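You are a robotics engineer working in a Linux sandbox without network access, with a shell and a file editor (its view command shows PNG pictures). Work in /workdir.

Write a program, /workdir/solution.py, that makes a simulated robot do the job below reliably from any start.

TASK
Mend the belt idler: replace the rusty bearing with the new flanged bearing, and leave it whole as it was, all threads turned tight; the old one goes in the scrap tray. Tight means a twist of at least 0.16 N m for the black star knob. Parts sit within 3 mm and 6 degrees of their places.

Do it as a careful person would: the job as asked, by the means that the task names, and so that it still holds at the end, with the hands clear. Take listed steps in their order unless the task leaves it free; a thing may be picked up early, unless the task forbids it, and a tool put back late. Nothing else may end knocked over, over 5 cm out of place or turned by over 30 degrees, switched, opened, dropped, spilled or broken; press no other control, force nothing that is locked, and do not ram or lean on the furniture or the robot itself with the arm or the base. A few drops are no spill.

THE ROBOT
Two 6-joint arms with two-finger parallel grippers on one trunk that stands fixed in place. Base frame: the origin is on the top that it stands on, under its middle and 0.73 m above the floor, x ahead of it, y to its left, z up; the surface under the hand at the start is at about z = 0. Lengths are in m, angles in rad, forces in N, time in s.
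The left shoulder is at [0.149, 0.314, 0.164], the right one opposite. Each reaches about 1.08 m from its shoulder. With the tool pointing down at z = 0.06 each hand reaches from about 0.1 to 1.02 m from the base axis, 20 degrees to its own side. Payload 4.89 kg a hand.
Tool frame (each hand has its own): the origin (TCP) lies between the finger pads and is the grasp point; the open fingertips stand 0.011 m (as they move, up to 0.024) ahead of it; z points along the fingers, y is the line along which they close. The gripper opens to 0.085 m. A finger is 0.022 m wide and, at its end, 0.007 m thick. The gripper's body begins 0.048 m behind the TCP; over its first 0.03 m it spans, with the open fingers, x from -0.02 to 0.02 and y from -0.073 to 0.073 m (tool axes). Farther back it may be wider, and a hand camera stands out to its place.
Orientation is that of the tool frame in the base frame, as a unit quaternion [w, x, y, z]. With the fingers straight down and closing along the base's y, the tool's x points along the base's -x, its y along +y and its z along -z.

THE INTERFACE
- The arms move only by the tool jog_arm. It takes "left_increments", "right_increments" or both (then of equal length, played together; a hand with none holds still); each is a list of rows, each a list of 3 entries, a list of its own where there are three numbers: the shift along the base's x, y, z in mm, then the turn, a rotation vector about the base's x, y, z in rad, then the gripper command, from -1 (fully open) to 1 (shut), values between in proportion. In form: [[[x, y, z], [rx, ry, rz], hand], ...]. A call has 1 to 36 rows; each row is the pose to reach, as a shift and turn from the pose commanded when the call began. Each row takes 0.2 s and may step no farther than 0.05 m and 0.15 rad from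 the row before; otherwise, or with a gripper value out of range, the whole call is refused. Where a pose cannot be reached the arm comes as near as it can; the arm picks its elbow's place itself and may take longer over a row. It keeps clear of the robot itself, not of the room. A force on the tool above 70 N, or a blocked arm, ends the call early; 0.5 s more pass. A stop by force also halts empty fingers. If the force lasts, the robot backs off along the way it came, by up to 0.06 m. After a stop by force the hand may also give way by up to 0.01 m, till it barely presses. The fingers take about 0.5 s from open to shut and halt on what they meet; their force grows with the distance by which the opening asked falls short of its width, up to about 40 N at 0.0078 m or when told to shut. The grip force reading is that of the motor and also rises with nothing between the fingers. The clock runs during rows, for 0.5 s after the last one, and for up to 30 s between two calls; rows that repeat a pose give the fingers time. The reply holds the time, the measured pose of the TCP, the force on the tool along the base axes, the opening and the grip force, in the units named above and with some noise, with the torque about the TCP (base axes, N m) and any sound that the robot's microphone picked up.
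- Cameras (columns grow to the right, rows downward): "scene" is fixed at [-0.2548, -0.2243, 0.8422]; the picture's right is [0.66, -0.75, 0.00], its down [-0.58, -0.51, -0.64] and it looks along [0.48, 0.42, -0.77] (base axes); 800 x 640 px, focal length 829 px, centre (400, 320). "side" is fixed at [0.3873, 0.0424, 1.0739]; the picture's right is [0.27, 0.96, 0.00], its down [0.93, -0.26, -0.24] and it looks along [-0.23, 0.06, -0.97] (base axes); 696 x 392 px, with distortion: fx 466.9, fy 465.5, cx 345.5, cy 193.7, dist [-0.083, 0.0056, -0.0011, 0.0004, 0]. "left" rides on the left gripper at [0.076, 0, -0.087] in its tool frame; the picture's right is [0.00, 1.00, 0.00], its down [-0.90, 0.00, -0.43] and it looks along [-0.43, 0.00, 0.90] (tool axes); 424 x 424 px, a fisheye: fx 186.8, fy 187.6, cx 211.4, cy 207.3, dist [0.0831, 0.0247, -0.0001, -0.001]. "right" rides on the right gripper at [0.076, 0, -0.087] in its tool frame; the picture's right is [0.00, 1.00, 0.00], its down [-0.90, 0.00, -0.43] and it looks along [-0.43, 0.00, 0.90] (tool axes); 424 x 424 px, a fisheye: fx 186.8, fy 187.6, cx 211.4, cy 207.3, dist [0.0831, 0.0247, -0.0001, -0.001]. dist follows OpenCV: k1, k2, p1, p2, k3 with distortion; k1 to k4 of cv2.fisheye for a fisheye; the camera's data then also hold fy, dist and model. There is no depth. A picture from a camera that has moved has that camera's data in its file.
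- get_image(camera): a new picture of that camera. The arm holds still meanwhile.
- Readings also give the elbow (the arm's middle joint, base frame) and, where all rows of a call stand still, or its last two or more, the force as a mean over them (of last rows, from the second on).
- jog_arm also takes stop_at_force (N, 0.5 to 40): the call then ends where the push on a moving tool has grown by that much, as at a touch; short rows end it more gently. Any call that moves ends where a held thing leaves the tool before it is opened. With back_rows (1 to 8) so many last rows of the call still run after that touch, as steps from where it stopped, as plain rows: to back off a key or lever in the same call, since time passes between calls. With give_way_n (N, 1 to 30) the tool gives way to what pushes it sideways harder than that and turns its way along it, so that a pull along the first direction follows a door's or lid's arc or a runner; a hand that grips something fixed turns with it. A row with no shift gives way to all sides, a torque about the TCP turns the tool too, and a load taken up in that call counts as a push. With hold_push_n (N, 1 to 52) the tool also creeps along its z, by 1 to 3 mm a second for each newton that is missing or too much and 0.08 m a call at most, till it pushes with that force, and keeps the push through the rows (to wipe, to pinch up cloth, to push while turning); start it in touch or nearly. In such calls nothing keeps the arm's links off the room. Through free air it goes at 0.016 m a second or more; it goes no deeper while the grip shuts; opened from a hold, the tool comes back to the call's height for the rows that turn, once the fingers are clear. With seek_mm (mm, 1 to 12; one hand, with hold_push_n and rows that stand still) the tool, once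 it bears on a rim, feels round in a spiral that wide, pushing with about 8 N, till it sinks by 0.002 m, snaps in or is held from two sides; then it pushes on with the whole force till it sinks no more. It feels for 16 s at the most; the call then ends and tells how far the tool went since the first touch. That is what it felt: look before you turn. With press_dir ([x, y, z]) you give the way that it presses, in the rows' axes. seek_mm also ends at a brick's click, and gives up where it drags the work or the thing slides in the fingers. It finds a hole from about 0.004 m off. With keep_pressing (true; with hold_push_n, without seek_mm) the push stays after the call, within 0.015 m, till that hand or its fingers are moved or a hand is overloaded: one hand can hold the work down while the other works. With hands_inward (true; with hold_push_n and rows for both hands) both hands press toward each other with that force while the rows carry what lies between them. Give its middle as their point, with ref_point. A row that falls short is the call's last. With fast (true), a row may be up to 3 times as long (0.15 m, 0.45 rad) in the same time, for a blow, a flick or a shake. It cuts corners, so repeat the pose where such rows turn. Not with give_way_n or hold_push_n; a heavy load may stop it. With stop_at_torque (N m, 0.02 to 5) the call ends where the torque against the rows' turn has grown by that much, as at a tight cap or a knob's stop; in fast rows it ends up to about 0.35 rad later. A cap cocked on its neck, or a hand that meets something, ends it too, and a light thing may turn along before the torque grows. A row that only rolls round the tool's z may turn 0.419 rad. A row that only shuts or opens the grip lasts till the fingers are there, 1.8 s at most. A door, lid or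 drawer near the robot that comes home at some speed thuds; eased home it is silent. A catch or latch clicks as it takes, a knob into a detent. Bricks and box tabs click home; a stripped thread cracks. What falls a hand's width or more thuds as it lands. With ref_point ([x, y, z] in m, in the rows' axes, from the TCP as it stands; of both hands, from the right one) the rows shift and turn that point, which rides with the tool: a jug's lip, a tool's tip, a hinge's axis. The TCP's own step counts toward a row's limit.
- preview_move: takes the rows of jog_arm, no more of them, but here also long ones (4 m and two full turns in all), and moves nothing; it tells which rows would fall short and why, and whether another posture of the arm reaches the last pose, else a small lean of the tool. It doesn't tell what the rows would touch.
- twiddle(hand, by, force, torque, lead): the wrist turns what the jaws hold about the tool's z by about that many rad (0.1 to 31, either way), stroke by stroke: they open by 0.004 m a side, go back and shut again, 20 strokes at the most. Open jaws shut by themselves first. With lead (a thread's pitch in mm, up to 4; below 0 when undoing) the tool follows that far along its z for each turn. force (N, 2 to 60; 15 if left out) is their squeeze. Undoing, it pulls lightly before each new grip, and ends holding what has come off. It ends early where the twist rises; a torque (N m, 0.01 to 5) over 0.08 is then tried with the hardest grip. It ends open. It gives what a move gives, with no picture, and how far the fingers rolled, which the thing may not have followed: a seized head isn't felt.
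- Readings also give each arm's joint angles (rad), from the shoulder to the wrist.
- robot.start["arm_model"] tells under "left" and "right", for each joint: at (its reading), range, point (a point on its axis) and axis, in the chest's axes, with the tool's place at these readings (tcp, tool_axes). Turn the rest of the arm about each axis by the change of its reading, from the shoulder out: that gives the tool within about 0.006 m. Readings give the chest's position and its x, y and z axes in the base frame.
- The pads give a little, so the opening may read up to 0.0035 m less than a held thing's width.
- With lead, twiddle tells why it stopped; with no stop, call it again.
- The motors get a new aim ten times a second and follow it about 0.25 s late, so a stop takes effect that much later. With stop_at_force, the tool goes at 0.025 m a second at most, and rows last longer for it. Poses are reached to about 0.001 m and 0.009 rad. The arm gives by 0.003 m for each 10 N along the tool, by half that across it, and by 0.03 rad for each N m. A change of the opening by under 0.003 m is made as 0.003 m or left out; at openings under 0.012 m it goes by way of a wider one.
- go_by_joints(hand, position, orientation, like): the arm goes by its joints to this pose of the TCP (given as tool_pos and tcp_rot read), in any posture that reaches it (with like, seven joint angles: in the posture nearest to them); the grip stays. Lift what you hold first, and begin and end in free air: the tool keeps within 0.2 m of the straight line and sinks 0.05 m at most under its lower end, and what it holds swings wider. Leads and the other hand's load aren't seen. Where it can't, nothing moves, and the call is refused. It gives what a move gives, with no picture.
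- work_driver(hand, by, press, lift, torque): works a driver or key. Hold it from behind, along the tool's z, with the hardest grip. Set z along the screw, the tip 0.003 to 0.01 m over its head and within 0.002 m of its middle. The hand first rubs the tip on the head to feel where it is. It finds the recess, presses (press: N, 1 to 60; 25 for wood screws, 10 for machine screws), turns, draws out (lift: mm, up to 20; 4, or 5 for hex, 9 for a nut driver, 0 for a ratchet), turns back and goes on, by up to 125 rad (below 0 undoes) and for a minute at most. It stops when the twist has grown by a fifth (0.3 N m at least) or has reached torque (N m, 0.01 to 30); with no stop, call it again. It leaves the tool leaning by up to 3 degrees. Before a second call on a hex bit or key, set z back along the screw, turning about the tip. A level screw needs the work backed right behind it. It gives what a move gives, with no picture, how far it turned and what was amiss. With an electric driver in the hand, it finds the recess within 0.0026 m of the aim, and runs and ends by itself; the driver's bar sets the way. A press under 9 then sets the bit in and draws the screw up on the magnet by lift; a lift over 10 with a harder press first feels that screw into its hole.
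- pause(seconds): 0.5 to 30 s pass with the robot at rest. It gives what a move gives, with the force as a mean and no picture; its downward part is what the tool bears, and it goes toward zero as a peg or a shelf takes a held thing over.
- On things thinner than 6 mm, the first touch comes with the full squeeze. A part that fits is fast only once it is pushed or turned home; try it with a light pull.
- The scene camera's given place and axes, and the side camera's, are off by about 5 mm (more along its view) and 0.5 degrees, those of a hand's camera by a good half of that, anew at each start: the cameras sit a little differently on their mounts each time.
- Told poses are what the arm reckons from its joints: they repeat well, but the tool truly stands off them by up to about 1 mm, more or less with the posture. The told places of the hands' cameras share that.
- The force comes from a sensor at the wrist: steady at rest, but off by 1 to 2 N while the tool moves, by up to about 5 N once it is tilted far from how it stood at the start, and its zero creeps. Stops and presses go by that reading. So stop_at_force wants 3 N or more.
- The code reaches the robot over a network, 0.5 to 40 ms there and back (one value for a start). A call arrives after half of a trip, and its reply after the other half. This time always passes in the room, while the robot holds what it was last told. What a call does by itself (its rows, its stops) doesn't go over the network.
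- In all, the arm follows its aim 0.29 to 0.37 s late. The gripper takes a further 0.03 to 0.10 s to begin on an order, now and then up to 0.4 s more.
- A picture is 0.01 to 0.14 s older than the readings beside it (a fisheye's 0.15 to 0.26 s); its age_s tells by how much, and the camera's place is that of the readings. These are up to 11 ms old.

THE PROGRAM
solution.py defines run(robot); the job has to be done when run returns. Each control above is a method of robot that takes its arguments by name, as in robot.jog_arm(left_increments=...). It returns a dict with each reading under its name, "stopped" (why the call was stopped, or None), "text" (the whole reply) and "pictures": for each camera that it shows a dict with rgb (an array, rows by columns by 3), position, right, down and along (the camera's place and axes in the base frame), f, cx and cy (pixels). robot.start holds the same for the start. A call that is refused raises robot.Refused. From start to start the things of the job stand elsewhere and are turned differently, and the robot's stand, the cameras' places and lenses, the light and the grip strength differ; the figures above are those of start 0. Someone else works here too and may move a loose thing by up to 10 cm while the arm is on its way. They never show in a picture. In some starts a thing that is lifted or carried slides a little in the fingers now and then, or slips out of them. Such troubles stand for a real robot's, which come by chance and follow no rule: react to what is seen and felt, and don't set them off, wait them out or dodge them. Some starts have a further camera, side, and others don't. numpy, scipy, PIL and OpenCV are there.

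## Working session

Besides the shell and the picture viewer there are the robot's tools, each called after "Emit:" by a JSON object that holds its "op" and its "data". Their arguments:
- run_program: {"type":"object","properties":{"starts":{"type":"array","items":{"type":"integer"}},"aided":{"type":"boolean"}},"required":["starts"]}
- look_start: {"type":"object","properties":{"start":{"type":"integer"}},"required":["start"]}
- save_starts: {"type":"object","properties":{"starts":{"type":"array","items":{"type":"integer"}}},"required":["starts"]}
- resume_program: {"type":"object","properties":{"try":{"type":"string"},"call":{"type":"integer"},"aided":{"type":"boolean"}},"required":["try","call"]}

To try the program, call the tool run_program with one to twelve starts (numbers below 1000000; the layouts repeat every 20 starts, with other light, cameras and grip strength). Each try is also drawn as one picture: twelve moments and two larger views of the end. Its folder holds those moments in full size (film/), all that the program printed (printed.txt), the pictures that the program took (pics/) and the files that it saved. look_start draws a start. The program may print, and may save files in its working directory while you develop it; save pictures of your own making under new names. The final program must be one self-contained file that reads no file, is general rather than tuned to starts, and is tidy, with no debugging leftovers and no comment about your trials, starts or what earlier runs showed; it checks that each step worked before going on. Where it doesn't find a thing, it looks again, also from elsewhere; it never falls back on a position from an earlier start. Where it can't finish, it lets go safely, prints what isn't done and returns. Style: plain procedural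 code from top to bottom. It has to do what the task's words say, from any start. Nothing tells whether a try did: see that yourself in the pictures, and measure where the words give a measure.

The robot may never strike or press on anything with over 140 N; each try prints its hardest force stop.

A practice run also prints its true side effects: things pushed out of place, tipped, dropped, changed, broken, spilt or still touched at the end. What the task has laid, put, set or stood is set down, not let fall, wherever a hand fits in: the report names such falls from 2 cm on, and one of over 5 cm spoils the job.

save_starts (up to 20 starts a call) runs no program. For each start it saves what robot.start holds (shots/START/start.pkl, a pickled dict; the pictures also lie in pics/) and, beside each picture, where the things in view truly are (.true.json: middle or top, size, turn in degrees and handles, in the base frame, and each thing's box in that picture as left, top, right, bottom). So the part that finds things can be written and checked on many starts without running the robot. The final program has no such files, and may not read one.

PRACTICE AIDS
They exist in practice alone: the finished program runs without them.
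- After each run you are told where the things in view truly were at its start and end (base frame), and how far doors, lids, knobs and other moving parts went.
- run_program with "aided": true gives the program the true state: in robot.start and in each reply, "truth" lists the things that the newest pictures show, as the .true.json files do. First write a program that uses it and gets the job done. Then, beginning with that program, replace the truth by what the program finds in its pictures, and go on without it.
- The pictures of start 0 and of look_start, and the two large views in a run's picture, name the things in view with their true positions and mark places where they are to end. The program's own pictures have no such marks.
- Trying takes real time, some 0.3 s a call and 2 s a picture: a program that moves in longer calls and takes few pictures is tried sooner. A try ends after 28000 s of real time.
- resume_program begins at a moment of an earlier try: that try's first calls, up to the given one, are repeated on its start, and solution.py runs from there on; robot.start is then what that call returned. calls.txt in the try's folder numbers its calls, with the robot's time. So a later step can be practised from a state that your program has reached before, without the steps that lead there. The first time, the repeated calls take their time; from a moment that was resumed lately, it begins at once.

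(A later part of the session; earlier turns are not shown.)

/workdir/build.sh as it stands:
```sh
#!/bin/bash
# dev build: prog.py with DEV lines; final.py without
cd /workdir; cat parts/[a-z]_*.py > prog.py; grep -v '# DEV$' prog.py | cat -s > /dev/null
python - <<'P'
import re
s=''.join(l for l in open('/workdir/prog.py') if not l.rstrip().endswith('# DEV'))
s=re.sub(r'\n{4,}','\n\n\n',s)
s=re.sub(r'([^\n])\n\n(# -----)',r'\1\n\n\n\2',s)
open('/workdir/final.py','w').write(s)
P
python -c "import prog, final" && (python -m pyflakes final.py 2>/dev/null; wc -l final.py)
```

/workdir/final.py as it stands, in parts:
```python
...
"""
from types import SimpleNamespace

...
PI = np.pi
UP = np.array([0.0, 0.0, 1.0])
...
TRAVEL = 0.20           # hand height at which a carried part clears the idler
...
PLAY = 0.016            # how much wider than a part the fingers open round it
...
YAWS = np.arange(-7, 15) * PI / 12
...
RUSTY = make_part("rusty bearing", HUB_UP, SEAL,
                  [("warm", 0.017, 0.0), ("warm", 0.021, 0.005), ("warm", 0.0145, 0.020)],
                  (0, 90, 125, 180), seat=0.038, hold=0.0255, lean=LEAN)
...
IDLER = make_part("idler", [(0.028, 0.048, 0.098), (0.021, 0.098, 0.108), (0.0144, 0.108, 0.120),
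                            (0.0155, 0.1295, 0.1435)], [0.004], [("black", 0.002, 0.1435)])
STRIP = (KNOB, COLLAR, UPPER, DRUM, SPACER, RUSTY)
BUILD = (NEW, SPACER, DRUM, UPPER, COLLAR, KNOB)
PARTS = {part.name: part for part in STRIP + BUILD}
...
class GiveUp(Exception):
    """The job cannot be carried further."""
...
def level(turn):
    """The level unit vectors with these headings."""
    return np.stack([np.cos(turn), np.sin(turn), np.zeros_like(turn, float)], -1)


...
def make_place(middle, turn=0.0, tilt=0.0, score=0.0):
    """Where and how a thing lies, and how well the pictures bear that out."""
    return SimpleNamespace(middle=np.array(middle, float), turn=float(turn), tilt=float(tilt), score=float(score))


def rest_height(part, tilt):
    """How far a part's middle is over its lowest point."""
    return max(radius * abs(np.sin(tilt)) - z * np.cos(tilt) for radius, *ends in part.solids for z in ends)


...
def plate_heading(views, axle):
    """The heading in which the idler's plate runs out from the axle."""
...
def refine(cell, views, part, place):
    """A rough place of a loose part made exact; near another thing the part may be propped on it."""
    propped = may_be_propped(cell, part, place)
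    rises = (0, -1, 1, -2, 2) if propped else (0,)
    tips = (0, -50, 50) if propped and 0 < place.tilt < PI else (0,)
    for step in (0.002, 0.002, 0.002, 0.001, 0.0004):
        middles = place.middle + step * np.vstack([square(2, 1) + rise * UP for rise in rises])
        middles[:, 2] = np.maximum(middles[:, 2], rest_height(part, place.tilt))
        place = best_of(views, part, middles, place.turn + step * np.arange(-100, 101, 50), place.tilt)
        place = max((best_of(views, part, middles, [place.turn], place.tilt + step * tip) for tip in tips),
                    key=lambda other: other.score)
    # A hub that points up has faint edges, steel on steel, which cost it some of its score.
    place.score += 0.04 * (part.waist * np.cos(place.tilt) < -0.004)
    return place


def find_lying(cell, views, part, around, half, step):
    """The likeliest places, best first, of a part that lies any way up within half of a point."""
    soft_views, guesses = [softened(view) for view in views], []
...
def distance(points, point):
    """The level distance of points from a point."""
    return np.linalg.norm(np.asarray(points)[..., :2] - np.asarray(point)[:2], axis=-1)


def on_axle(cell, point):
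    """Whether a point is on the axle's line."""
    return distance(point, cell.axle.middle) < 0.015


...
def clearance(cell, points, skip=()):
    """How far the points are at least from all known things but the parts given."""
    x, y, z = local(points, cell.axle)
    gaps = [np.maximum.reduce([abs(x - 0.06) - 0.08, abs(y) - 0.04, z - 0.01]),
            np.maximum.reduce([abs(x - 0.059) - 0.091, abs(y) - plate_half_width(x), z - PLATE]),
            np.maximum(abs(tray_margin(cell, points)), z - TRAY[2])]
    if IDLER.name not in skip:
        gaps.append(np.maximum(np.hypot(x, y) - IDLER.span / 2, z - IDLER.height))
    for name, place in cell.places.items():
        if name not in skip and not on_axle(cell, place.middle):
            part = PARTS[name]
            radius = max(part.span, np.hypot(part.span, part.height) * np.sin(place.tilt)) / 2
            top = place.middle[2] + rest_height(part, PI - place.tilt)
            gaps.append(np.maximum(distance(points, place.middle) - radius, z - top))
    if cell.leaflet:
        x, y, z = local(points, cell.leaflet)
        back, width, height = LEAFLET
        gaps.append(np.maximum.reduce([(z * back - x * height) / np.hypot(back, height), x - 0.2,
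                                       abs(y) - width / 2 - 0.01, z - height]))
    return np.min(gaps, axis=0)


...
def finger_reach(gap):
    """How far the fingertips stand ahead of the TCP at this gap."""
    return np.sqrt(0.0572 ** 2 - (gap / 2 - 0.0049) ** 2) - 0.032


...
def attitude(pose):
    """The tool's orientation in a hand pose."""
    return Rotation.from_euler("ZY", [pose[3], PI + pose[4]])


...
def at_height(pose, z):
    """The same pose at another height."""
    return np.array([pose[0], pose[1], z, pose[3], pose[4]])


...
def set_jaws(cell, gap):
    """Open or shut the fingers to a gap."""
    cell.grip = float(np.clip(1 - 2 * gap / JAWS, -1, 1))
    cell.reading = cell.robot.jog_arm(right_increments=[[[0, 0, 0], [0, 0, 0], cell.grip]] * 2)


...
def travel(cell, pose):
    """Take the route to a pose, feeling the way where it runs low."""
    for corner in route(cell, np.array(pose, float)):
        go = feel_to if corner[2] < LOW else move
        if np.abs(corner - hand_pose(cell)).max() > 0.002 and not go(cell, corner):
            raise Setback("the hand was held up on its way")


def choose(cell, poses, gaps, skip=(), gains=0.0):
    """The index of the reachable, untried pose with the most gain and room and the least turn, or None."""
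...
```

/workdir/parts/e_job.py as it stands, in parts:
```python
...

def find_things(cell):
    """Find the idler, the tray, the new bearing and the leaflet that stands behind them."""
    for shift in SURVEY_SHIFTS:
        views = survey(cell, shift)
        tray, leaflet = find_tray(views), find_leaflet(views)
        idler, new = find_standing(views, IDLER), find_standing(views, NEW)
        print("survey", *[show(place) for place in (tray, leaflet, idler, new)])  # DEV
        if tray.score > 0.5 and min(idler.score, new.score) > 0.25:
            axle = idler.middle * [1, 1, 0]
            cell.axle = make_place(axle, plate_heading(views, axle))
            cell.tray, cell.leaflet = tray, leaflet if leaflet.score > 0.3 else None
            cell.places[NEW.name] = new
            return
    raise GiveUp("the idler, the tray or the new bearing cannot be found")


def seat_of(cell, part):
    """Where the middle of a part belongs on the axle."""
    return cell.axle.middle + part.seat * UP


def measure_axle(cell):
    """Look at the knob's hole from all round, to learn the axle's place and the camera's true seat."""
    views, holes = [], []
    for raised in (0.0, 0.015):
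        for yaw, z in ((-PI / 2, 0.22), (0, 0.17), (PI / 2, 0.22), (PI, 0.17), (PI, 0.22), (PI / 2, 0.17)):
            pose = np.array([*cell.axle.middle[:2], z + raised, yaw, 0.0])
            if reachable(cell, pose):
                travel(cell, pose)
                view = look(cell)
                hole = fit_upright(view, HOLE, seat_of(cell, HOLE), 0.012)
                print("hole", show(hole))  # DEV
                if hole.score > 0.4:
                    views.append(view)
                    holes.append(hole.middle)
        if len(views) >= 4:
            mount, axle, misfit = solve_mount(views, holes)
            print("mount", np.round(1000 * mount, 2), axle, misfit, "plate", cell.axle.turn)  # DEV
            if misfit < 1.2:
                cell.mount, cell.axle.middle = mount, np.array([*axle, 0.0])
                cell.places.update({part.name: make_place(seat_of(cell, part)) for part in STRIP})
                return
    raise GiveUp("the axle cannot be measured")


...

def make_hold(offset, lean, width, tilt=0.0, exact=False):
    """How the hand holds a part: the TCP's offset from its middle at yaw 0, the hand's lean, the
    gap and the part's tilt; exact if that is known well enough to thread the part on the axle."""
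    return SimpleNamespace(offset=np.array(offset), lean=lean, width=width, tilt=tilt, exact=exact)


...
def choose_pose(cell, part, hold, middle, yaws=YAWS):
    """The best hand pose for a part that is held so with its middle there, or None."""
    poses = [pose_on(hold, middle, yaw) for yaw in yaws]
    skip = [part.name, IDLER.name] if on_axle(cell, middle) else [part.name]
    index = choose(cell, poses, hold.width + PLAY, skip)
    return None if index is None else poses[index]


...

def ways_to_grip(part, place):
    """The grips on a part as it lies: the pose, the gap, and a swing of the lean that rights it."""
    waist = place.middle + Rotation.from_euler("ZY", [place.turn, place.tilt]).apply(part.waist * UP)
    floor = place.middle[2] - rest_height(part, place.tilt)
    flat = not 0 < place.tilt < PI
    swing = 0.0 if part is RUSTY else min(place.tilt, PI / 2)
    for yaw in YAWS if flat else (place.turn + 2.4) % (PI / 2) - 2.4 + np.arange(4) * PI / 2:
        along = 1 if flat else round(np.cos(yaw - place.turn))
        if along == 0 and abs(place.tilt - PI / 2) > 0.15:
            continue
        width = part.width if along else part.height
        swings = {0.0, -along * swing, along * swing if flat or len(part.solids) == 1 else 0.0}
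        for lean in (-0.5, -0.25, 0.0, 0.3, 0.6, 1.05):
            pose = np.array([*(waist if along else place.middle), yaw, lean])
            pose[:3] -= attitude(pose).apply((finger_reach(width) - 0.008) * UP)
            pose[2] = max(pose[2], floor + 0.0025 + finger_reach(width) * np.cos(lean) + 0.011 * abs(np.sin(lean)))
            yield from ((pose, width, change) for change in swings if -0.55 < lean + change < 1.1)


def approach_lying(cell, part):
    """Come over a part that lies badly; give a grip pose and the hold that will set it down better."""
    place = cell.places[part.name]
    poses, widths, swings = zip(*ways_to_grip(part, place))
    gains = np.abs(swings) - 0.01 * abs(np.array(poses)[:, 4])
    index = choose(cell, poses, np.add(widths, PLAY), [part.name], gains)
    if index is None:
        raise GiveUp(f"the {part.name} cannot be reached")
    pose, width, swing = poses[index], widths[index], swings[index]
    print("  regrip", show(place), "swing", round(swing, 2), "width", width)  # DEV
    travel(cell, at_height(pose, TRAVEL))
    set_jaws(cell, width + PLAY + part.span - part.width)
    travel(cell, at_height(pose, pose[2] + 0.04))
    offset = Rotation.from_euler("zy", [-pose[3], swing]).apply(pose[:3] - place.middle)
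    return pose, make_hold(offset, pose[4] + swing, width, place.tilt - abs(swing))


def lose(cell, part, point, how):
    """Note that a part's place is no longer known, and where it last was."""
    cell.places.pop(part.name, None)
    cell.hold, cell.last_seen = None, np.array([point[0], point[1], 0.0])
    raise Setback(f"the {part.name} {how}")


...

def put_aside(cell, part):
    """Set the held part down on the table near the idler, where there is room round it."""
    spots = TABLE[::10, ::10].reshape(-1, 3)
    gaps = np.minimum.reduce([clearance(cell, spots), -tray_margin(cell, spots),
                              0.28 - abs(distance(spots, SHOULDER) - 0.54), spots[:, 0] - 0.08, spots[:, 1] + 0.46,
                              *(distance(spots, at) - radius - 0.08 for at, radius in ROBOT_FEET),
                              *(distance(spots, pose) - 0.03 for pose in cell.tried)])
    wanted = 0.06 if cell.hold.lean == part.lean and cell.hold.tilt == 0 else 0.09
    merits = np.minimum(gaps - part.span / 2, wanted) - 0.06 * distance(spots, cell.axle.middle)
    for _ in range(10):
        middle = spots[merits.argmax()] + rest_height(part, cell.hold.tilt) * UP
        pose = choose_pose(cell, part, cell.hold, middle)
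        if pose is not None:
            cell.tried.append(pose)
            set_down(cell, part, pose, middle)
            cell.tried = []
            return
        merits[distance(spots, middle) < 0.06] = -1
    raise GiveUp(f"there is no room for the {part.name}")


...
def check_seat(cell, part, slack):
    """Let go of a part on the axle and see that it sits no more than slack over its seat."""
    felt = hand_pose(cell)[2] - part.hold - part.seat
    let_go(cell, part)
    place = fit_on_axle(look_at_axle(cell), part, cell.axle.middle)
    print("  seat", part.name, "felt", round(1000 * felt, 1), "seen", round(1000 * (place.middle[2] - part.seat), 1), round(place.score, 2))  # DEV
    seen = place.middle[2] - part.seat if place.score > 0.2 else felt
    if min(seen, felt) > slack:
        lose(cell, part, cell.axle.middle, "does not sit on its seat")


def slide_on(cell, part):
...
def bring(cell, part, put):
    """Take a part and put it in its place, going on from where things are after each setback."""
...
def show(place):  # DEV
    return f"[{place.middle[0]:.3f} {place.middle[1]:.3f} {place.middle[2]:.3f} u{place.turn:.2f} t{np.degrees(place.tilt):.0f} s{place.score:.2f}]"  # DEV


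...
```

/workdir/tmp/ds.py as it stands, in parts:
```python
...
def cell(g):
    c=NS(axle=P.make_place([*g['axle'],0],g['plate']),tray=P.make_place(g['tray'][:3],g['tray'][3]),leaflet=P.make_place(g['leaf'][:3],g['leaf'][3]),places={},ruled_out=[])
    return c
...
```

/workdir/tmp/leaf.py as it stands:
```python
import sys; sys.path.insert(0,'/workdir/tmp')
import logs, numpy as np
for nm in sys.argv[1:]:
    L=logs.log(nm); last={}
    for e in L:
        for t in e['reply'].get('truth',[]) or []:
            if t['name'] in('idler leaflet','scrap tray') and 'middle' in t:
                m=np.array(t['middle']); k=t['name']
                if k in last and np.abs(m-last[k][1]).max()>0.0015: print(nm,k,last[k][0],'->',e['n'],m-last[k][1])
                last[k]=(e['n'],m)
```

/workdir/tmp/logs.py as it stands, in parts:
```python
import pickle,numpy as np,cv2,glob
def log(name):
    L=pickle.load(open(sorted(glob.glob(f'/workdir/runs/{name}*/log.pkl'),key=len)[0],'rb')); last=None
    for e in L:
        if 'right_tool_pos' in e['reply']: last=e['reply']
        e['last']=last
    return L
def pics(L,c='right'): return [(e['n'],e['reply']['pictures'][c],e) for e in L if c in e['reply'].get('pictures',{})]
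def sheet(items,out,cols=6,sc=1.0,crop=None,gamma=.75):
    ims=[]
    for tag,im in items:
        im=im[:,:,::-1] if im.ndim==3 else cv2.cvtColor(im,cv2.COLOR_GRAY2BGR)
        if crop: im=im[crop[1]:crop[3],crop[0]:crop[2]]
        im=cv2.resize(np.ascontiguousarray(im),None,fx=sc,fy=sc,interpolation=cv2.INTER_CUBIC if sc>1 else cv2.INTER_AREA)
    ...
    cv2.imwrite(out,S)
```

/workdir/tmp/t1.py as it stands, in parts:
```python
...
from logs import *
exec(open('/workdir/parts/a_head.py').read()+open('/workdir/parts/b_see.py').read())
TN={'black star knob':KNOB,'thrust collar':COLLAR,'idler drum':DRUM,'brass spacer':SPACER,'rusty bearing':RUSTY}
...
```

```bash
cd /workdir && export OMP_NUM_THREADS=1; python - <<'P'
import sys; sys.path.insert(0,'/workdir/tmp')
import logs, numpy as np
L=logs.log('021_start156')
print(L[0]['reply']['truth'][-1]); print([t.get('name') for t in L[0]['reply']['truth']])
P
cat tmp/drop.py
```

```text
{'name': 'idler leaflet', 'centre': [0.454, 0.123, 0.133], 'size': [0.42, 0.193, 0.265], 'yaw': -93.0, 'tilt': 0, 'foot_top_z': [0.0, 0.265]}
['flanged bearing', 'idler drum', 'flanged bearing', 'thrust collar', 'black star knob', 'rusty bearing', 'scrap tray', 'idler leaflet']
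"""per forced drop: where the part came to lie, and what followed"""
import sys;sys.path.insert(0,'/workdir/tmp')
from logs import *
import os,re
TN={'star knob':'black star knob','thrust collar':'thrust collar','upper bearing':'flanged bearing','new bearing':'flanged bearing','drum':'idler drum','spacer':'brass spacer','rusty bearing':'rusty bearing'}
def lay(L,n0,part,n1):
    out=[]
    for e in L[n0+2:n1]:
        ts=[t for t in e['reply'].get('truth') or [] if t['name']==TN[part] and 'centre' in t]
        if ts and e['call']=='get_image':
            s=' '.join(f"{t['centre']}t{t['tilt']}" for t in ts)
            if not out or out[-1][1]!=s: out.append((e['n'],s))
    return out
if __name__=='__main__':
  for a in sys.argv[1:]:
    for d in sorted(glob.glob(f'/workdir/runs/{a}*')):
        n=os.path.basename(d); L=log(n); T=open(d+'/dev.txt').read().splitlines(); print('==',n)
        idx=[i for i,l in enumerate(T) if l.startswith('FORCED')]+[len(T)]
        for i,j in zip(idx,idx[1:]):
            part=re.search(r"\('([^']+)'",T[i]).group(1); n0=int(T[i].split('#')[1]); n1=int(T[j].split('#')[1]) if j<len(T) else len(L)
            ly=lay(L,n0,part,n1); sb=[l[9:-15] for l in T[i:j] if l.startswith('Setback')]
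            sb=[s for s in sb if 'slipped' not in s and s!='the hand was held up on its way' ]
            print(T[i][15:].replace("'",''),'->',*[f'#{a} {b}' for a,b in ly[:2]],'| stands',sum('  stand ' in l for l in T[i:j]),'regrips',sum('regrip' in l for l in T[i:j]),len(sb) and (len(sb),sb[0][-28:]),'FAIL' if j==len(T) and 'mended' not in T[-1] else '')
```

```bash
cd /workdir && export OMP_NUM_THREADS=1; sed -i "s/'middle' in t/'centre' in t/; s/t\['middle'\]/t['centre']/" tmp/leaf.py; python tmp/leaf.py 021_start156 021_start152
```

```text
021_start156 idler leaflet 246 -> 247 [0.012 0.001 0.   ]
021_start152 idler leaflet 141 -> 142 [ 0.002 -0.001  0.   ]
```

```bash
cd /workdir && mkdir -p old3 && cp -r parts final.py old3/ && python - <<'P'
def sub(f,a,b):
    s=open(f).read(); assert s.count(a)==1,(f,a,s.count(a)); open(f,'w').write(s.replace(a,b))
C='parts/c_find.py'; D='parts/d_move.py'; E='parts/e_job.py'
sub(C,'''    place.score += 0.04 * (part.waist * np.cos(place.tilt) < -0.004)
    return place
''','''    place.score += 0.04 * (part.waist * np.cos(place.tilt) < -0.004)
    # Over a known part, the edges are likelier to be that part's own.
    place.score -= 0.15 * any(distance(place.middle, other.middle) < PARTS[name].span / 2 + 0.002
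                              for name, other in cell.places.items())
    return place
''')
sub(C,'''    if IDLER.name not in skip:
        gaps.append(np.maximum(np.hypot(x, y) - IDLER.span / 2, z - IDLER.height))
    for name, place in cell.places.items():
        if name not in skip and not on_axle(cell, place.middle):
''','''    if IDLER.name not in skip:
        gaps.append(np.maximum(np.hypot(x, y) - 0.012, z - IDLER.height))
    for name, place in cell.places.items():
        if name not in skip and not (IDLER.name in skip and on_axle(cell, place.middle)):
''')
sub(E,'''            axle = idler.middle * [1, 1, 0]
            cell.axle = make_place(axle, plate_heading(views, axle))
            cell.tray''','''            note_axle(cell, idler.middle, plate_heading(views, idler.middle * [1, 1, 0]))
            cell.tray''')
sub(E,'''def seat_of(cell, part):
    """Where the middle of a part belongs on the axle."""
    return cell.axle.middle + part.seat * UP


''','')
sub(E,'''def find_things(cell):''','''def seat_of(cell, part):
    """Where the middle of a part belongs on the axle."""
    return cell.axle.middle + part.seat * UP


def note_axle(cell, point, turn):
    """Note where the axle stands, and with it the parts that it bears at the start."""
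    cell.axle = make_place([*point[:2], 0.0], turn)
    cell.places.update({part.name: make_place(seat_of(cell, part)) for part in STRIP})


def find_things(cell):''')
sub(E,'''                cell.mount, cell.axle.middle = mount, np.array([*axle, 0.0])
                cell.places.update({part.name: make_place(seat_of(cell, part)) for part in STRIP})
                return
''','''                cell.mount = mount
                return note_axle(cell, axle, cell.axle.turn)
''')
sub(E,'''        lose(cell, part, cell.axle.middle, "does not sit on its seat")
''','''        lose(cell, part, cell.axle.middle, "does not sit on its seat")
    cell.places[part.name] = make_place(seat_of(cell, part))
''')
sub(E,'''def make_hold(offset, lean, width, tilt=0.0, exact=False):
    """How the hand holds a part: the TCP's offset from its middle at yaw 0, the hand's lean, the
    gap and the part's tilt; exact if that is known well enough to thread the part on the axle."""
    return SimpleNamespace(offset=np.array(offset), lean=lean, width=width, tilt=tilt, exact=exact)
''','''def make_hold(offset, lean, width, turn=0.0, tilt=0.0, exact=False):
    """How the hand holds a part at yaw 0: the TCP's offset from its middle, the hand's lean, the gap,
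    the part's turn and tilt; exact if that is known well enough to thread the part on the axle."""
    return SimpleNamespace(offset=np.array(offset), lean=lean, width=width, turn=turn, tilt=tilt, exact=exact)
''')
s=open(E).read()
a=s.index('def ways_to_grip'); b=s.index('def lose(')
s=s[:a]+'''def ways_to_grip(part, place):
    """The grips on a part as it lies: the pose, the gap, a swing of the lean that rights it, and a merit."""
    waist = place.middle + Rotation.from_euler("ZY", [place.turn, place.tilt]).apply(part.waist * UP)
    floor = place.middle[2] - rest_height(part, place.tilt)
    flat = not 0 < place.tilt < PI
    needed = 0.0 if part is RUSTY else min(place.tilt, PI / 2)
    for yaw in YAWS if flat else (place.turn + 2.4) % (PI / 2) - 2.4 + np.arange(4) * PI / 2:
        along = 1 if flat else round(np.cos(yaw - place.turn))
        if along == 0 and abs(place.tilt - PI / 2) > 0.15:
            continue
        width = part.width if along else part.height
        swings = {0.0, -along * needed, along * needed if flat or len(part.solids) == 1 else 0.0}
        for lean, aside, swing in product((-0.5, -0.25, 0.0, 0.3, 0.6, 1.05), (0.0, -0.006, 0.006), swings):
            pose = np.array([*(waist if along else place.middle) + aside * level(yaw), yaw, lean])
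            pose[:3] -= attitude(pose).apply((finger_reach(width) - 0.008) * UP)
            pose[2] = max(pose[2], floor + 0.0025 + finger_reach(width) * np.cos(lean) + 0.011 * abs(np.sin(lean)))
            if -0.55 < lean + swing < 1.1:
                yield pose, width, swing, 0.03 + abs(swing) - 0.01 * abs(lean) - 2 * abs(aside)


def best_grip(cell, part, place):
    """The pose, gap and swing of the best grip that there is room for, or None."""
    poses, widths, swings, merits = zip(*ways_to_grip(part, place))
    index = choose(cell, poses, np.add(widths, PLAY), [part.name], np.array(merits))
    return None if index is None else (poses[index], widths[index], swings[index])


def make_room(cell, part):
    """Deal with a part that offers no grip: move a neighbour away, or doubt that it is there."""
    place = cell.places[part.name]
    for other in BUILD:
        near = cell.places.get(other.name)
        if other is not part and near and not on_axle(cell, near.middle):
            if distance(near.middle, place.middle) < 0.08 and best_grip(cell, other, near):
                bring(cell, other, put_aside)
                lose(cell, part, place.middle, f"was hemmed in by the {other.name}")
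    if place.score > 0.3:
        raise GiveUp(f"the {part.name} cannot be reached")
    cell.ruled_out.append(place.middle)
    lose(cell, part, place.middle, "is not seen within reach")


def approach_lying(cell, part):
    """Come over a part that lies badly; give a grip pose and the hold that will set it down better."""
    place = cell.places[part.name]
    pose, width, swing = best_grip(cell, part, place) or make_room(cell, part)
    print("  regrip", show(place), "swing", round(swing, 2), "width", width)  # DEV
    travel(cell, at_height(pose, TRAVEL))
    set_jaws(cell, width + PLAY + part.span - part.width)
    travel(cell, at_height(pose, pose[2] + 0.04))
    axis = Rotation.from_euler("ZY", [place.turn, place.tilt]).apply(UP)
    offset, (x, y, _) = Rotation.from_euler("zy", [-pose[3], swing]).apply([pose[:3] - place.middle, axis])
    return pose, make_hold(offset, pose[4] + swing, width, np.arctan2(y, x), place.tilt - abs(swing))


'''+s[b:]
open(E,'w').write(s)
sub(E,'''def put_aside(cell, part):''','''def yaws_to_lay(cell, part, middle):
    """The yaws at which to lay the held part there: if on its side, so that the next grip can right it."""
    yaws = []
    for yaw in YAWS[::2] if 0 < cell.hold.tilt < PI else ():
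        grip = best_grip(cell, part, make_place(middle, cell.hold.turn + yaw, cell.hold.tilt))
        if grip and grip[2]:
            yaws.append(yaw)
    return yaws or YAWS


def put_aside(cell, part):''')
sub(E,'''        pose = choose_pose(cell, part, cell.hold, middle)
        if pose is not None:
            cell.tried.append(pose)''','''        pose = choose_pose(cell, part, cell.hold, middle, yaws_to_lay(cell, part, middle))
        if pose is not None:
            cell.tried.append(pose)''')
sub('parts/a_head.py','from types import','from itertools import product\nfrom types import')
P
./build.sh; awk 'length>120' final.py
```

```text
1130 final.py
```

Emit:
{"op": "run_program", "data": {"starts": [153,155,156,159,160,162], "aided": true}}

```text
start 153: the program ran to its end; ended at 1440 s after 659 calls; force stops 0; side effects: none; picture: runs/022_start153/film.png
truly, at the start (base frame, m): flanged bearing middle [0.284, -0.006, 0.01], turned -147.0 degrees; idler drum middle [0.235, 0.115, 0.073], turned -90.0 degrees; flanged bearing middle [0.235, 0.115, 0.098], turned -90.0 degrees; thrust collar middle [0.235, 0.115, 0.114], turned -90.0 degrees; black star knob middle [0.235, 0.115, 0.132], turned -90.0 degrees; rusty bearing middle [0.235, 0.115, 0.048], turned -90.0 degrees; scrap tray top [0.281, -0.206, 0.004], turned -106.0 degrees; idler leaflet middle [0.54, 0.129, 0.133], turned -94.0 degrees; carton leaflet middle [0.836, 0.285, 0.133], turned 90.0 degrees; scrap tray middle [0.281, -0.206, 0.015], turned -106.0 degrees
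truly, at the end (base frame, m): flanged bearing middle [0.235, 0.115, 0.048], turned -147.0 degrees; idler drum middle [0.235, 0.115, 0.073], turned -60.0 degrees; flanged bearing middle [0.235, 0.115, 0.098], turned -90.0 degrees; thrust collar middle [0.235, 0.115, 0.114], turned -89.0 degrees; black star knob middle [0.235, 0.115, 0.132], turned 164.0 degrees; rusty bearing middle [0.281, -0.212, 0.014], turned -75.0 degrees; scrap tray top [0.281, -0.206, 0.004], turned -106.0 degrees; idler leaflet middle [0.54, 0.129, 0.133], turned -94.0 degrees; scrap tray middle [0.281, -0.206, 0.015], turned -106.0 degrees
forced 4 setbacks 8
The idler is mended, and the rusty bearing is in the scrap tray.

start 155: the program ran to its end; ended at 1326 s after 577 calls; force stops 0; side effects: none; picture: runs/022_start155/film.png
truly, at the start (base frame, m): flanged bearing middle [0.342, 0.111, 0.01], turned -141.0 degrees; idler drum middle [0.235, 0.115, 0.073], turned -90.0 degrees; flanged bearing middle [0.235, 0.115, 0.098], turned -90.0 degrees; thrust collar middle [0.235, 0.115, 0.114], turned -90.0 degrees; black star knob middle [0.235, 0.115, 0.132], turned -90.0 degrees; scrap tray top [0.166, -0.193, 0.004], turned -114.0 degrees; idler leaflet middle [0.543, 0.086, 0.133], turned -106.0 degrees
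truly, at the end (base frame, m): flanged bearing middle [0.235, 0.115, 0.048], turned -117.0 degrees; idler drum middle [0.235, 0.115, 0.073], turned -2.0 degrees; flanged bearing middle [0.235, 0.115, 0.098], turned -91.0 degrees; thrust collar middle [0.235, 0.115, 0.114], turned -83.0 degrees; black star knob middle [0.235, 0.115, 0.132], turned -31.0 degrees; rusty bearing middle [0.166, -0.197, 0.014], turned -29.0 degrees; scrap tray top [0.166, -0.193, 0.004], turned -114.0 degrees; idler leaflet middle [0.543, 0.086, 0.133], turned -106.0 degrees; scrap tray middle [0.166, -0.193, 0.015], turned -114.0 degrees
forced 4 setbacks 7
The idler is mended, and the rusty bearing is in the scrap tray.

start 156: the program ran to its end; ended at 1759 s after 880 calls; force stops 0; side effects: idler roller was dropped, not set down; idler bearing top was dropped, not set down; idler collar was dropped, not set down; idler bearing old was dropped, not set down; picture: runs/022_start156/film.png
truly, at the start (base frame, m): flanged bearing middle [0.016, -0.123, 0.01], turned 57.0 degrees; idler drum middle [0.235, 0.015, 0.073], turned -90.0 degrees; flanged bearing middle [0.235, 0.015, 0.098], turned -90.0 degrees; thrust collar middle [0.235, 0.015, 0.114], turned -90.0 degrees; black star knob middle [0.235, 0.015, 0.132], turned -90.0 degrees; rusty bearing middle [0.235, 0.015, 0.048], turned -90.0 degrees; scrap tray top [0.247, -0.347, 0.004], turned -71.0 degrees; idler leaflet middle [0.454, 0.123, 0.133], turned -93.0 degrees
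truly, at the end (base frame, m): flanged bearing middle [0.235, 0.015, 0.048], turned 59.0 degrees; idler drum middle [0.235, 0.015, 0.073], turned 112.0 degrees; flanged bearing middle [0.235, 0.015, 0.098], turned 119.0 degrees; thrust collar middle [0.235, 0.015, 0.114], turned -147.0 degrees; black star knob middle [0.235, 0.015, 0.132], turned 72.0 degrees; rusty bearing middle [0.247, -0.34, 0.014], turned 180.0 degrees; scrap tray top [0.247, -0.347, 0.004], turned -71.0 degrees; idler leaflet middle [0.465, 0.125, 0.133], turned -91.0 degrees; scrap tray middle [0.247, -0.347, 0.015], turned -71.0 degrees
forced 8 setbacks 14
The idler is mended, and the rusty bearing is in the scrap tray.

start 159: the program ran to its end; ended at 1639 s after 753 calls; force stops 0; side effects: idler bearing old was dropped, not set down; picture: runs/022_start159/film.png
truly, at the start (base frame, m): flanged bearing middle [0.239, 0.035, 0.01], turned 138.0 degrees; idler drum middle [0.135, 0.065, 0.073], turned -90.0 degrees; flanged bearing middle [0.135, 0.065, 0.098], turned -90.0 degrees; thrust collar middle [0.135, 0.065, 0.114], turned -90.0 degrees; black star knob middle [0.135, 0.065, 0.132], turned -90.0 degrees; scrap tray top [0.218, -0.167, 0.004], turned -81.0 degrees; idler leaflet middle [0.455, 0.159, 0.133], turned -85.0 degrees; carton leaflet middle [0.736, 0.235, 0.133], turned 90.0 degrees
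truly, at the end (base frame, m): flanged bearing middle [0.135, 0.065, 0.048], turned 153.0 degrees; idler drum middle [0.135, 0.065, 0.073], turned -90.0 degrees; flanged bearing middle [0.135, 0.065, 0.098], turned -91.0 degrees; thrust collar middle [0.135, 0.065, 0.114], turned -89.0 degrees; black star knob middle [0.135, 0.065, 0.132], turned 30.0 degrees; rusty bearing middle [0.213, -0.174, 0.014], turned -165.0 degrees; scrap tray top [0.218, -0.167, 0.004], turned -81.0 degrees; scrap tray middle [0.218, -0.167, 0.015], turned -81.0 degrees; idler leaflet middle [0.464, 0.161, 0.133], turned -83.0 degrees
forced 5 setbacks 10
The idler is mended, and the rusty bearing is in the scrap tray.

start 160: the program crashed; ended at 541 s after 430 calls; force stops 1, the hardest at 412 N; side effects: pressed on idler bench with the arm or base; picture: runs/022_start160/film.png
truly, at the start (base frame, m): flanged bearing middle [0.112, 0.167, 0.01], turned 8.0 degrees; idler drum middle [0.235, 0.115, 0.073], turned -90.0 degrees; flanged bearing middle [0.235, 0.115, 0.098], turned -90.0 degrees; thrust collar middle [0.235, 0.115, 0.114], turned -90.0 degrees; black star knob middle [0.235, 0.115, 0.132], turned -90.0 degrees; rusty bearing middle [0.235, 0.115, 0.048], turned -90.0 degrees; scrap tray top [0.159, -0.082, 0.004], turned 158.0 degrees; idler leaflet middle [0.541, 0.063, 0.133], turned -100.0 degrees; scrap tray middle [0.159, -0.082, 0.015], turned 158.0 degrees
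truly, at the end (base frame, m): flanged bearing middle [0.112, 0.167, 0.01], turned 8.0 degrees; brass spacer middle [0.235, 0.115, 0.073], turned -90.0 degrees; idler drum middle [0.235, 0.115, 0.073], turned -90.0 degrees; flanged bearing middle [0.397, -0.202, 0.01], turned -120.0 degrees; thrust collar middle [0.341, 0.0, 0.006], turned -87.0 degrees; black star knob middle [0.368, 0.114, 0.012], turned 43.0 degrees; rusty bearing middle [0.235, 0.115, 0.048], turned -90.0 degrees; scrap tray top [0.159, -0.082, 0.004], turned 158.0 degrees; scrap tray middle [0.159, -0.082, 0.015], turned 158.0 degrees; idler leaflet middle [0.585, 0.073, 0.133], turned -87.0 degrees
forced 3 setbacks 6
Not finished: row 1 steps farther than a row can; nothing moved. Still to do: take off the drum; take off the 
Traceback (most recent call last):
  File "solution.py", line 27, in run
    with contextlib.redirect_stdout(out): prog.run(w)
                                          ~~~~~~~~^^^
  File "/workdir/runs/022_start160/prog.py", line 1168, in run
    withdraw(cell, part)
    ~~~~~~~~^^^^^^^^^^^^
  File "/workdir/runs/022_start160/prog.py", line 1134, in withdraw
    move(cell, at_height(hand_pose(cell), max(hand_pose(cell)[2], 0.25)))
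    ~~~~^^^^^^^^^^^^^^^^^^^^^^^^^^^^^^^^^^^^^^^^^^^^^^^^^^^^^^^^^^^^^^^^^
  File "/workdir/runs/022_start160/prog.py", line 540, in move
    cell.reading = cell.robot.jog_arm(right_increments=rows, **options)
                   ~~~~~~~~~~~~~~~~~~^^^^^^^^^^^^^^^^^^^^^^^^^^^^^^^^^^
  File "solution.py", line 21, in jog_arm
    return jog(**k)
  File "/workdir/wrap.py", line 11, in call
    r=f(**k); s.n+=1
Refused: row 1 steps farther than a row can; nothing moved

start 162: the program ran to its end; ended at 1662 s after 742 calls; force stops 0; side effects: idler bearing top was dropped, not set down; idler collar was dropped, not set down; picture: runs/022_start162/film.png
truly, at the start (base frame, m): flanged bearing middle [0.317, 0.058, 0.01], turned 16.0 degrees; idler drum middle [0.235, 0.115, 0.073], turned -90.0 degrees; flanged bearing middle [0.235, 0.115, 0.098], turned -90.0 degrees; thrust collar middle [0.235, 0.115, 0.114], turned -90.0 degrees; black star knob middle [0.235, 0.115, 0.132], turned -90.0 degrees; rusty bearing middle [0.235, 0.115, 0.048], turned -90.0 degrees; scrap tray top [0.282, -0.143, 0.004], turned 11.0 degrees; idler leaflet middle [0.584, 0.078, 0.133], turned -88.0 degrees; scrap tray middle [0.282, -0.143, 0.015], turned 11.0 degrees; carton leaflet middle [0.836, 0.285, 0.133], turned 90.0 degrees
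truly, at the end (base frame, m): flanged bearing middle [0.235, 0.115, 0.048], turned -2.0 degrees; idler drum middle [0.235, 0.115, 0.073], turned -92.0 degrees; flanged bearing middle [0.235, 0.115, 0.098], turned 27.0 degrees; thrust collar middle [0.235, 0.115, 0.114], turned -32.0 degrees; black star knob middle [0.235, 0.115, 0.132], turned -104.0 degrees; rusty bearing middle [0.282, -0.145, 0.014], turned -75.0 degrees; scrap tray top [0.282, -0.144, 0.004], turned 11.0 degrees; scrap tray middle [0.282, -0.144, 0.015], turned 11.0 degrees; idler leaflet middle [0.584, 0.078, 0.133], turned -88.0 degrees
forced 6 setbacks 11
The idler is mended, and the rusty bearing is in the scrap tray.
```

```bash
cd /workdir; export OMP_NUM_THREADS=1; tail -n 30 runs/022_start160/dev.txt | cut -c1-260; python - <<'P'
import sys; sys.path.insert(0,'/workdir/tmp')
import logs, numpy as np
L=logs.log('022_start160')
prev=None
for e in L[-200:]:
    r=e['reply']
    if e['call']=='jog_arm':
        rows=e['args']['right_increments']
        print(e['n'],e['where'][-50:],len(rows),np.round(rows[-1][0]),np.round(rows[-1][1],2),'->',r['right_tool_pos'],np.round(r['right_joint angles'],2).tolist(),r['right_contact_force'],(r['stopped'] or '')[:80])
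P
```

```text
held up #137 t434 [338.9, 203.2, 199.8, 3.67, -0.0] F [0.3, -0.1, 0.4] gap 0.0 stopped in row 1 the held thing left the tool
heard: thud
Setback: the hand was held up on its way; trying again.
setback #137 t434 [338.9, 203.2, 199.8, 3.67, -0.0] F [0.3, -0.1, 0.4] gap 0.0 stopped in row 1 the held thing left the tool
Setback: the upper bearing has slipped out of the fingers; trying again.
setback #139 t435 [338.9, 203.2, 199.8, 3.67, -0.0] F [0.2, -0.2, 0.4] gap 0.0582 
  stand [0.34 0.2  0.  ] 2 [0.335 0.136 0.010 u0.52 t0 s0.75] [0.335 0.136 0.010 u0.52 t0 s0.75] [0.335 0.136 0.010 u0.54 t180 s0.73] [0.335 0.136 0.010 u0.54 t180 s0.73]
  inspect 4 [0.335 0.136 0.010 u-0.59 t180 s0.74] [0.335 0.136 0.010 u0.86 t180 s0.73] [0.335 0.136 0.010 u0.67 t180 s0.73]
  choose [0.341, 0.132, 0.028, 2.618, -0.5] 0.009
  regrip [0.335 0.136 0.010 u-0.59 t180 s0.74] swing 1.57 width 0.042
grip upper bearing #181 t511 [340.1, 132.4, 28.1, 2.61, -0.5] F [-0.8, 0.1, -1.3] gap 0.0429 
lifted #182 t514 [340.1, 132.5, 200.1, 2.61, -0.5] F [-1.3, 0.1, -2.8] gap 0.0429 
  choose [0.4, -0.26, 0.038, 2.88, 0.0] 0.052
  choose [0.397, -0.248, 0.034, -1.309, -0.5] 0.033
  choose [0.387, -0.247, 0.028, 2.356, 1.05] 0.028
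  choose [0.388, -0.257, 0.034, -0.262, -0.5] 0.049
  choose [0.4, -0.26, 0.038, 1.833, 0.0] 0.064
  choose [0.4, -0.26, 0.038, 2.356, 0.0] 0.061
  choose [0.397, -0.272, 0.034, 1.309, -0.5] 0.057
  choose [0.403, -0.272, 0.034, 1.833, -0.5] 0.057
  choose [0.409, -0.269, 0.034, 2.356, -0.5] 0.057
  choose [0.412, -0.263, 0.034, 2.88, -0.5] 0.056
  choose [0.4, -0.26, 0.038, 1.833, 0.0] 0.064
  choose [0.387, -0.247, 0.028, 2.356, 1.071] 0.027
set upper bearing -1.2 #209 t527 [387.2, -247.6, 26.9, 2.36, 1.08] F [1.5, 1.0, 3.5] gap 0.0429 stopped in row 13 the force on the tool change
  stands [-1.6  3.   0. ] 0.06
  inspect 1 [0.401 -0.260 0.021 u5.50 t90 s0.47] [0.412 -0.269 0.021 u0.80 t90 s0.22] [0.412 -0.269 0.021 u0.79 t90 s0.21]
Setback: the drum is not seen within reach; trying again.
setback #424 t533 [388.5, -247.5, 107.2, 2.35, 1.08] F [8.5, 3.8, -13.0] gap 0.0835 
Not finished: row 1 steps farther than a row can; nothing moved. Still to do: take off the drum; take off the spacer; put the rusty bearing in the scrap tray; fit the new bearing; fit the spacer; fit the drum; fit the upper bearing; fit the thrust collar; scre
426 run>bring>take>search>move 6 [ 0.  0. 93.] [-0.01  0.02  0.  ] -> [0.3957, -0.2502, 0.1066] [0.68, 0.27, 0.0, 2.5, 2.89, 2.64, -1.72] [7.6, 1.6, -13.2] stopped in row 1 (right hand): the arm was blocked (arm near the robot's body); 
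427 run>bring>take>search>set_jaws 2 [0 0 0] [0 0 0] -> [0.4385, -0.237, 0.0714] [0.7, 0.77, 0.0, 2.36, 3.4, 3.0, -1.37] [120.3, -1.4, -75.4] stopped in row 2 (right hand): the force on the tool passed its limit at 412 N (
```

```bash
cd /workdir && export OMP_NUM_THREADS=1; python - <<'P'
import sys; sys.path.insert(0,'/workdir/tmp')
import logs, numpy as np
L=logs.log('022_start160')
for e in L[200:222]+L[-8:]:
    r=e['reply']
    if e['call']=='jog_arm':
        rows=e['args']['right_increments']
        print(e['n'],e['where'][-34:],len(rows),np.round(rows[-1][0]),np.round(rows[-1][1],2),'->',r['right_tool_pos'],np.round(r['right_joint angles'],2).tolist(),r['right_contact_force'],(r['stopped'] or '')[:200])
    elif e['call']=='preview_move': print(e['n'],'preview',e['where'][-40:],r['text'][:330].replace('\n',' | '))
P
```

```text
200 preview e>yaws_to_lay>best_grip>choose>reachable every row is in reach
201 preview e>yaws_to_lay>best_grip>choose>reachable right hand would fall short: row 3, 4, 5, 6, 7, 8, 9 (row 3: joint 6 at its end (1 is at the shoulder); short by 0.063 m and 0.14 rad; another posture of the arm reaches the last pose)
202 preview e>yaws_to_lay>best_grip>choose>reachable right hand would fall short: row 3, 4, 5, 6, 7, 8, 9 (row 3: joint 6 at its end (1 is at the shoulder); short by 0.063 m and 0.14 rad; another posture of the arm reaches the last pose)
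203 preview e>yaws_to_lay>best_grip>choose>reachable right hand would fall short: row 3, 4, 5, 6, 7, 8, 9 (row 3: joint 6 at its end (1 is at the shoulder); short by 0.063 m and 0.14 rad; another posture of the arm reaches the last pose)
204 preview e>yaws_to_lay>best_grip>choose>reachable every row is in reach
205 preview g>put_aside>choose_pose>choose>reachable every row is in reach
206 ing>put_aside>set_down>travel>move 18 [  47. -380.   -0.] [-0.96 -1.24 -0.2 ] -> [0.3879, -0.2472, 0.1998] [0.69, -0.05, 0.0, 2.45, 2.57, 2.63, -1.77] [1.0, 1.5, 2.9] 
207 ing>put_aside>set_down>travel>move 5 [ -1.  -0. -90.] [-0.   -0.   -0.01] -> [0.3874, -0.2475, 0.1097] [0.7, 0.24, 0.0, 2.52, 2.92, 2.63, -1.74] [1.7, 1.1, 3.5] 
208 aside>set_down>travel>feel_to>move 15 [ -0.   0. -62.] [ 0.   -0.    0.01] -> [0.3872, -0.2474, 0.0481] [0.7, 0.5, 0.0, 2.54, 3.2, 2.64, -1.75] [1.5, 0.7, 3.4] 
209 ng>put_aside>set_down>feel_to>move 18 [  0.   0. -32.] [ 0.  0. -0.] -> [0.3872, -0.2476, 0.0269] [0.7, 0.59, 0.0, 2.53, 3.29, 2.64, -1.76] [1.5, 1.0, 3.5] stopped in row 13 (right hand): the force on the tool changed by as much as was asked; the commanded pose now lies on the row's line, as far along as the tool got
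210 put_aside>set_down>let_go>set_jaws 2 [0 0 0] [0 0 0] -> [0.3872, -0.2476, 0.0268] [0.7, 0.59, 0.0, 2.53, 3.29, 2.64, -1.76] [1.5, 1.0, 4.5] 
211 ing>put_aside>set_down>let_go>move 5 [ 0.  0. 40.] [-0.  0.  0.] -> [0.3874, -0.2474, 0.0672] [0.7, 0.42, 0.0, 2.54, 3.11, 2.64, -1.76] [1.8, 0.9, 3.5] 
213 run>bring>put_aside>set_down>move 4 [-0.  0. 43.] [ 0.01 -0.   -0.  ] -> [0.3873, -0.2475, 0.1097] [0.7, 0.25, 0.0, 2.53, 2.95, 2.63, -1.76] [1.5, 0.8, 3.4] 
214 >bring>put_aside>set_down>set_jaws 2 [0 0 0] [0 0 0] -> [0.3885, -0.2475, 0.1072] [0.7, 0.27, 0.0, 2.53, 2.98, 2.65, -1.74] [8.5, 3.8, -13.0] 
215 preview side>set_down>inspect>views_of>reachable right hand would fall short: row 1, 4, 5, 6, 8, 9 (row 1: the arm would meet the robot's body; short by 0.07 m and 0.017 rad; another posture of the arm reaches the last pose)
216 preview side>set_down>inspect>views_of>reachable right hand would fall short: row 1, 4, 5, 7, 8 (row 1: the arm would meet the robot's body; short by 0.07 m and 0.017 rad; another posture of the arm reaches the last pose)
217 preview side>set_down>inspect>views_of>reachable right hand would fall short: row 1, 5, 7, 8 (row 1: the arm would meet the robot's body; short by 0.07 m and 0.017 rad; no clear posture reaches the last pose from here; it does with the tool turned by [0.262, 0.0, 0.0] rad about the base axes)
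218 preview side>set_down>inspect>views_of>reachable right hand would fall short: row 1 (row 1: the arm would meet the robot's body; short by 0.07 m and 0.017 rad; another posture of the arm reaches the last pose)
219 preview side>set_down>inspect>views_of>reachable right hand would fall short: row 1 (row 1: the arm would meet the robot's body; short by 0.07 m and 0.017 rad; another posture of the arm reaches the last pose)
220 preview side>set_down>inspect>views_of>reachable right hand would fall short: row 1 (row 1: the arm would meet the robot's body; short by 0.07 m and 0.017 rad; another posture of the arm reaches the last pose)
221 preview side>set_down>inspect>views_of>reachable right hand would fall short: row 1 (row 1: the arm would meet the robot's body; short by 0.07 m and 0.017 rad; another posture of the arm reaches the last pose)
421 preview pproach_lying>best_grip>choose>reachable right hand would fall short: row 1 (row 1: the arm would meet the robot's body; short by 0.067 m and 0.017 rad; another posture of the arm reaches the last pose)
422 preview pproach_lying>best_grip>choose>reachable right hand would fall short: row 1 (row 1: the arm would meet the robot's body; short by 0.067 m and 0.017 rad; another posture of the arm reaches the last pose)
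423 preview pproach_lying>best_grip>choose>reachable right hand would fall short: row 1 (row 1: the arm would meet the robot's body; short by 0.067 m and 0.017 rad; another posture of the arm reaches the last pose)
424 preview pproach_lying>best_grip>choose>reachable right hand would fall short: row 1 (row 1: the arm would meet the robot's body; short by 0.068 m and 0.017 rad; another posture of the arm reaches the last pose)
426 run>bring>take>search>move 6 [ 0.  0. 93.] [-0.01  0.02  0.  ] -> [0.3957, -0.2502, 0.1066] [0.68, 0.27, 0.0, 2.5, 2.89, 2.64, -1.72] [7.6, 1.6, -13.2] stopped in row 1 (right hand): the arm was blocked (arm near the robot's body); the commanded pose is now the measured one
427 run>bring>take>search>set_jaws 2 [0 0 0] [0 0 0] -> [0.4385, -0.237, 0.0714] [0.7, 0.77, 0.0, 2.36, 3.4, 3.0, -1.37] [120.3, -1.4, -75.4] stopped in row 2 (right hand): the force on the tool passed its limit at 412 N (the readings are from after the stop); the commanded pose is now the measured one
428 preview run>bring>take>search>views_of>reachable every row is in reach
```

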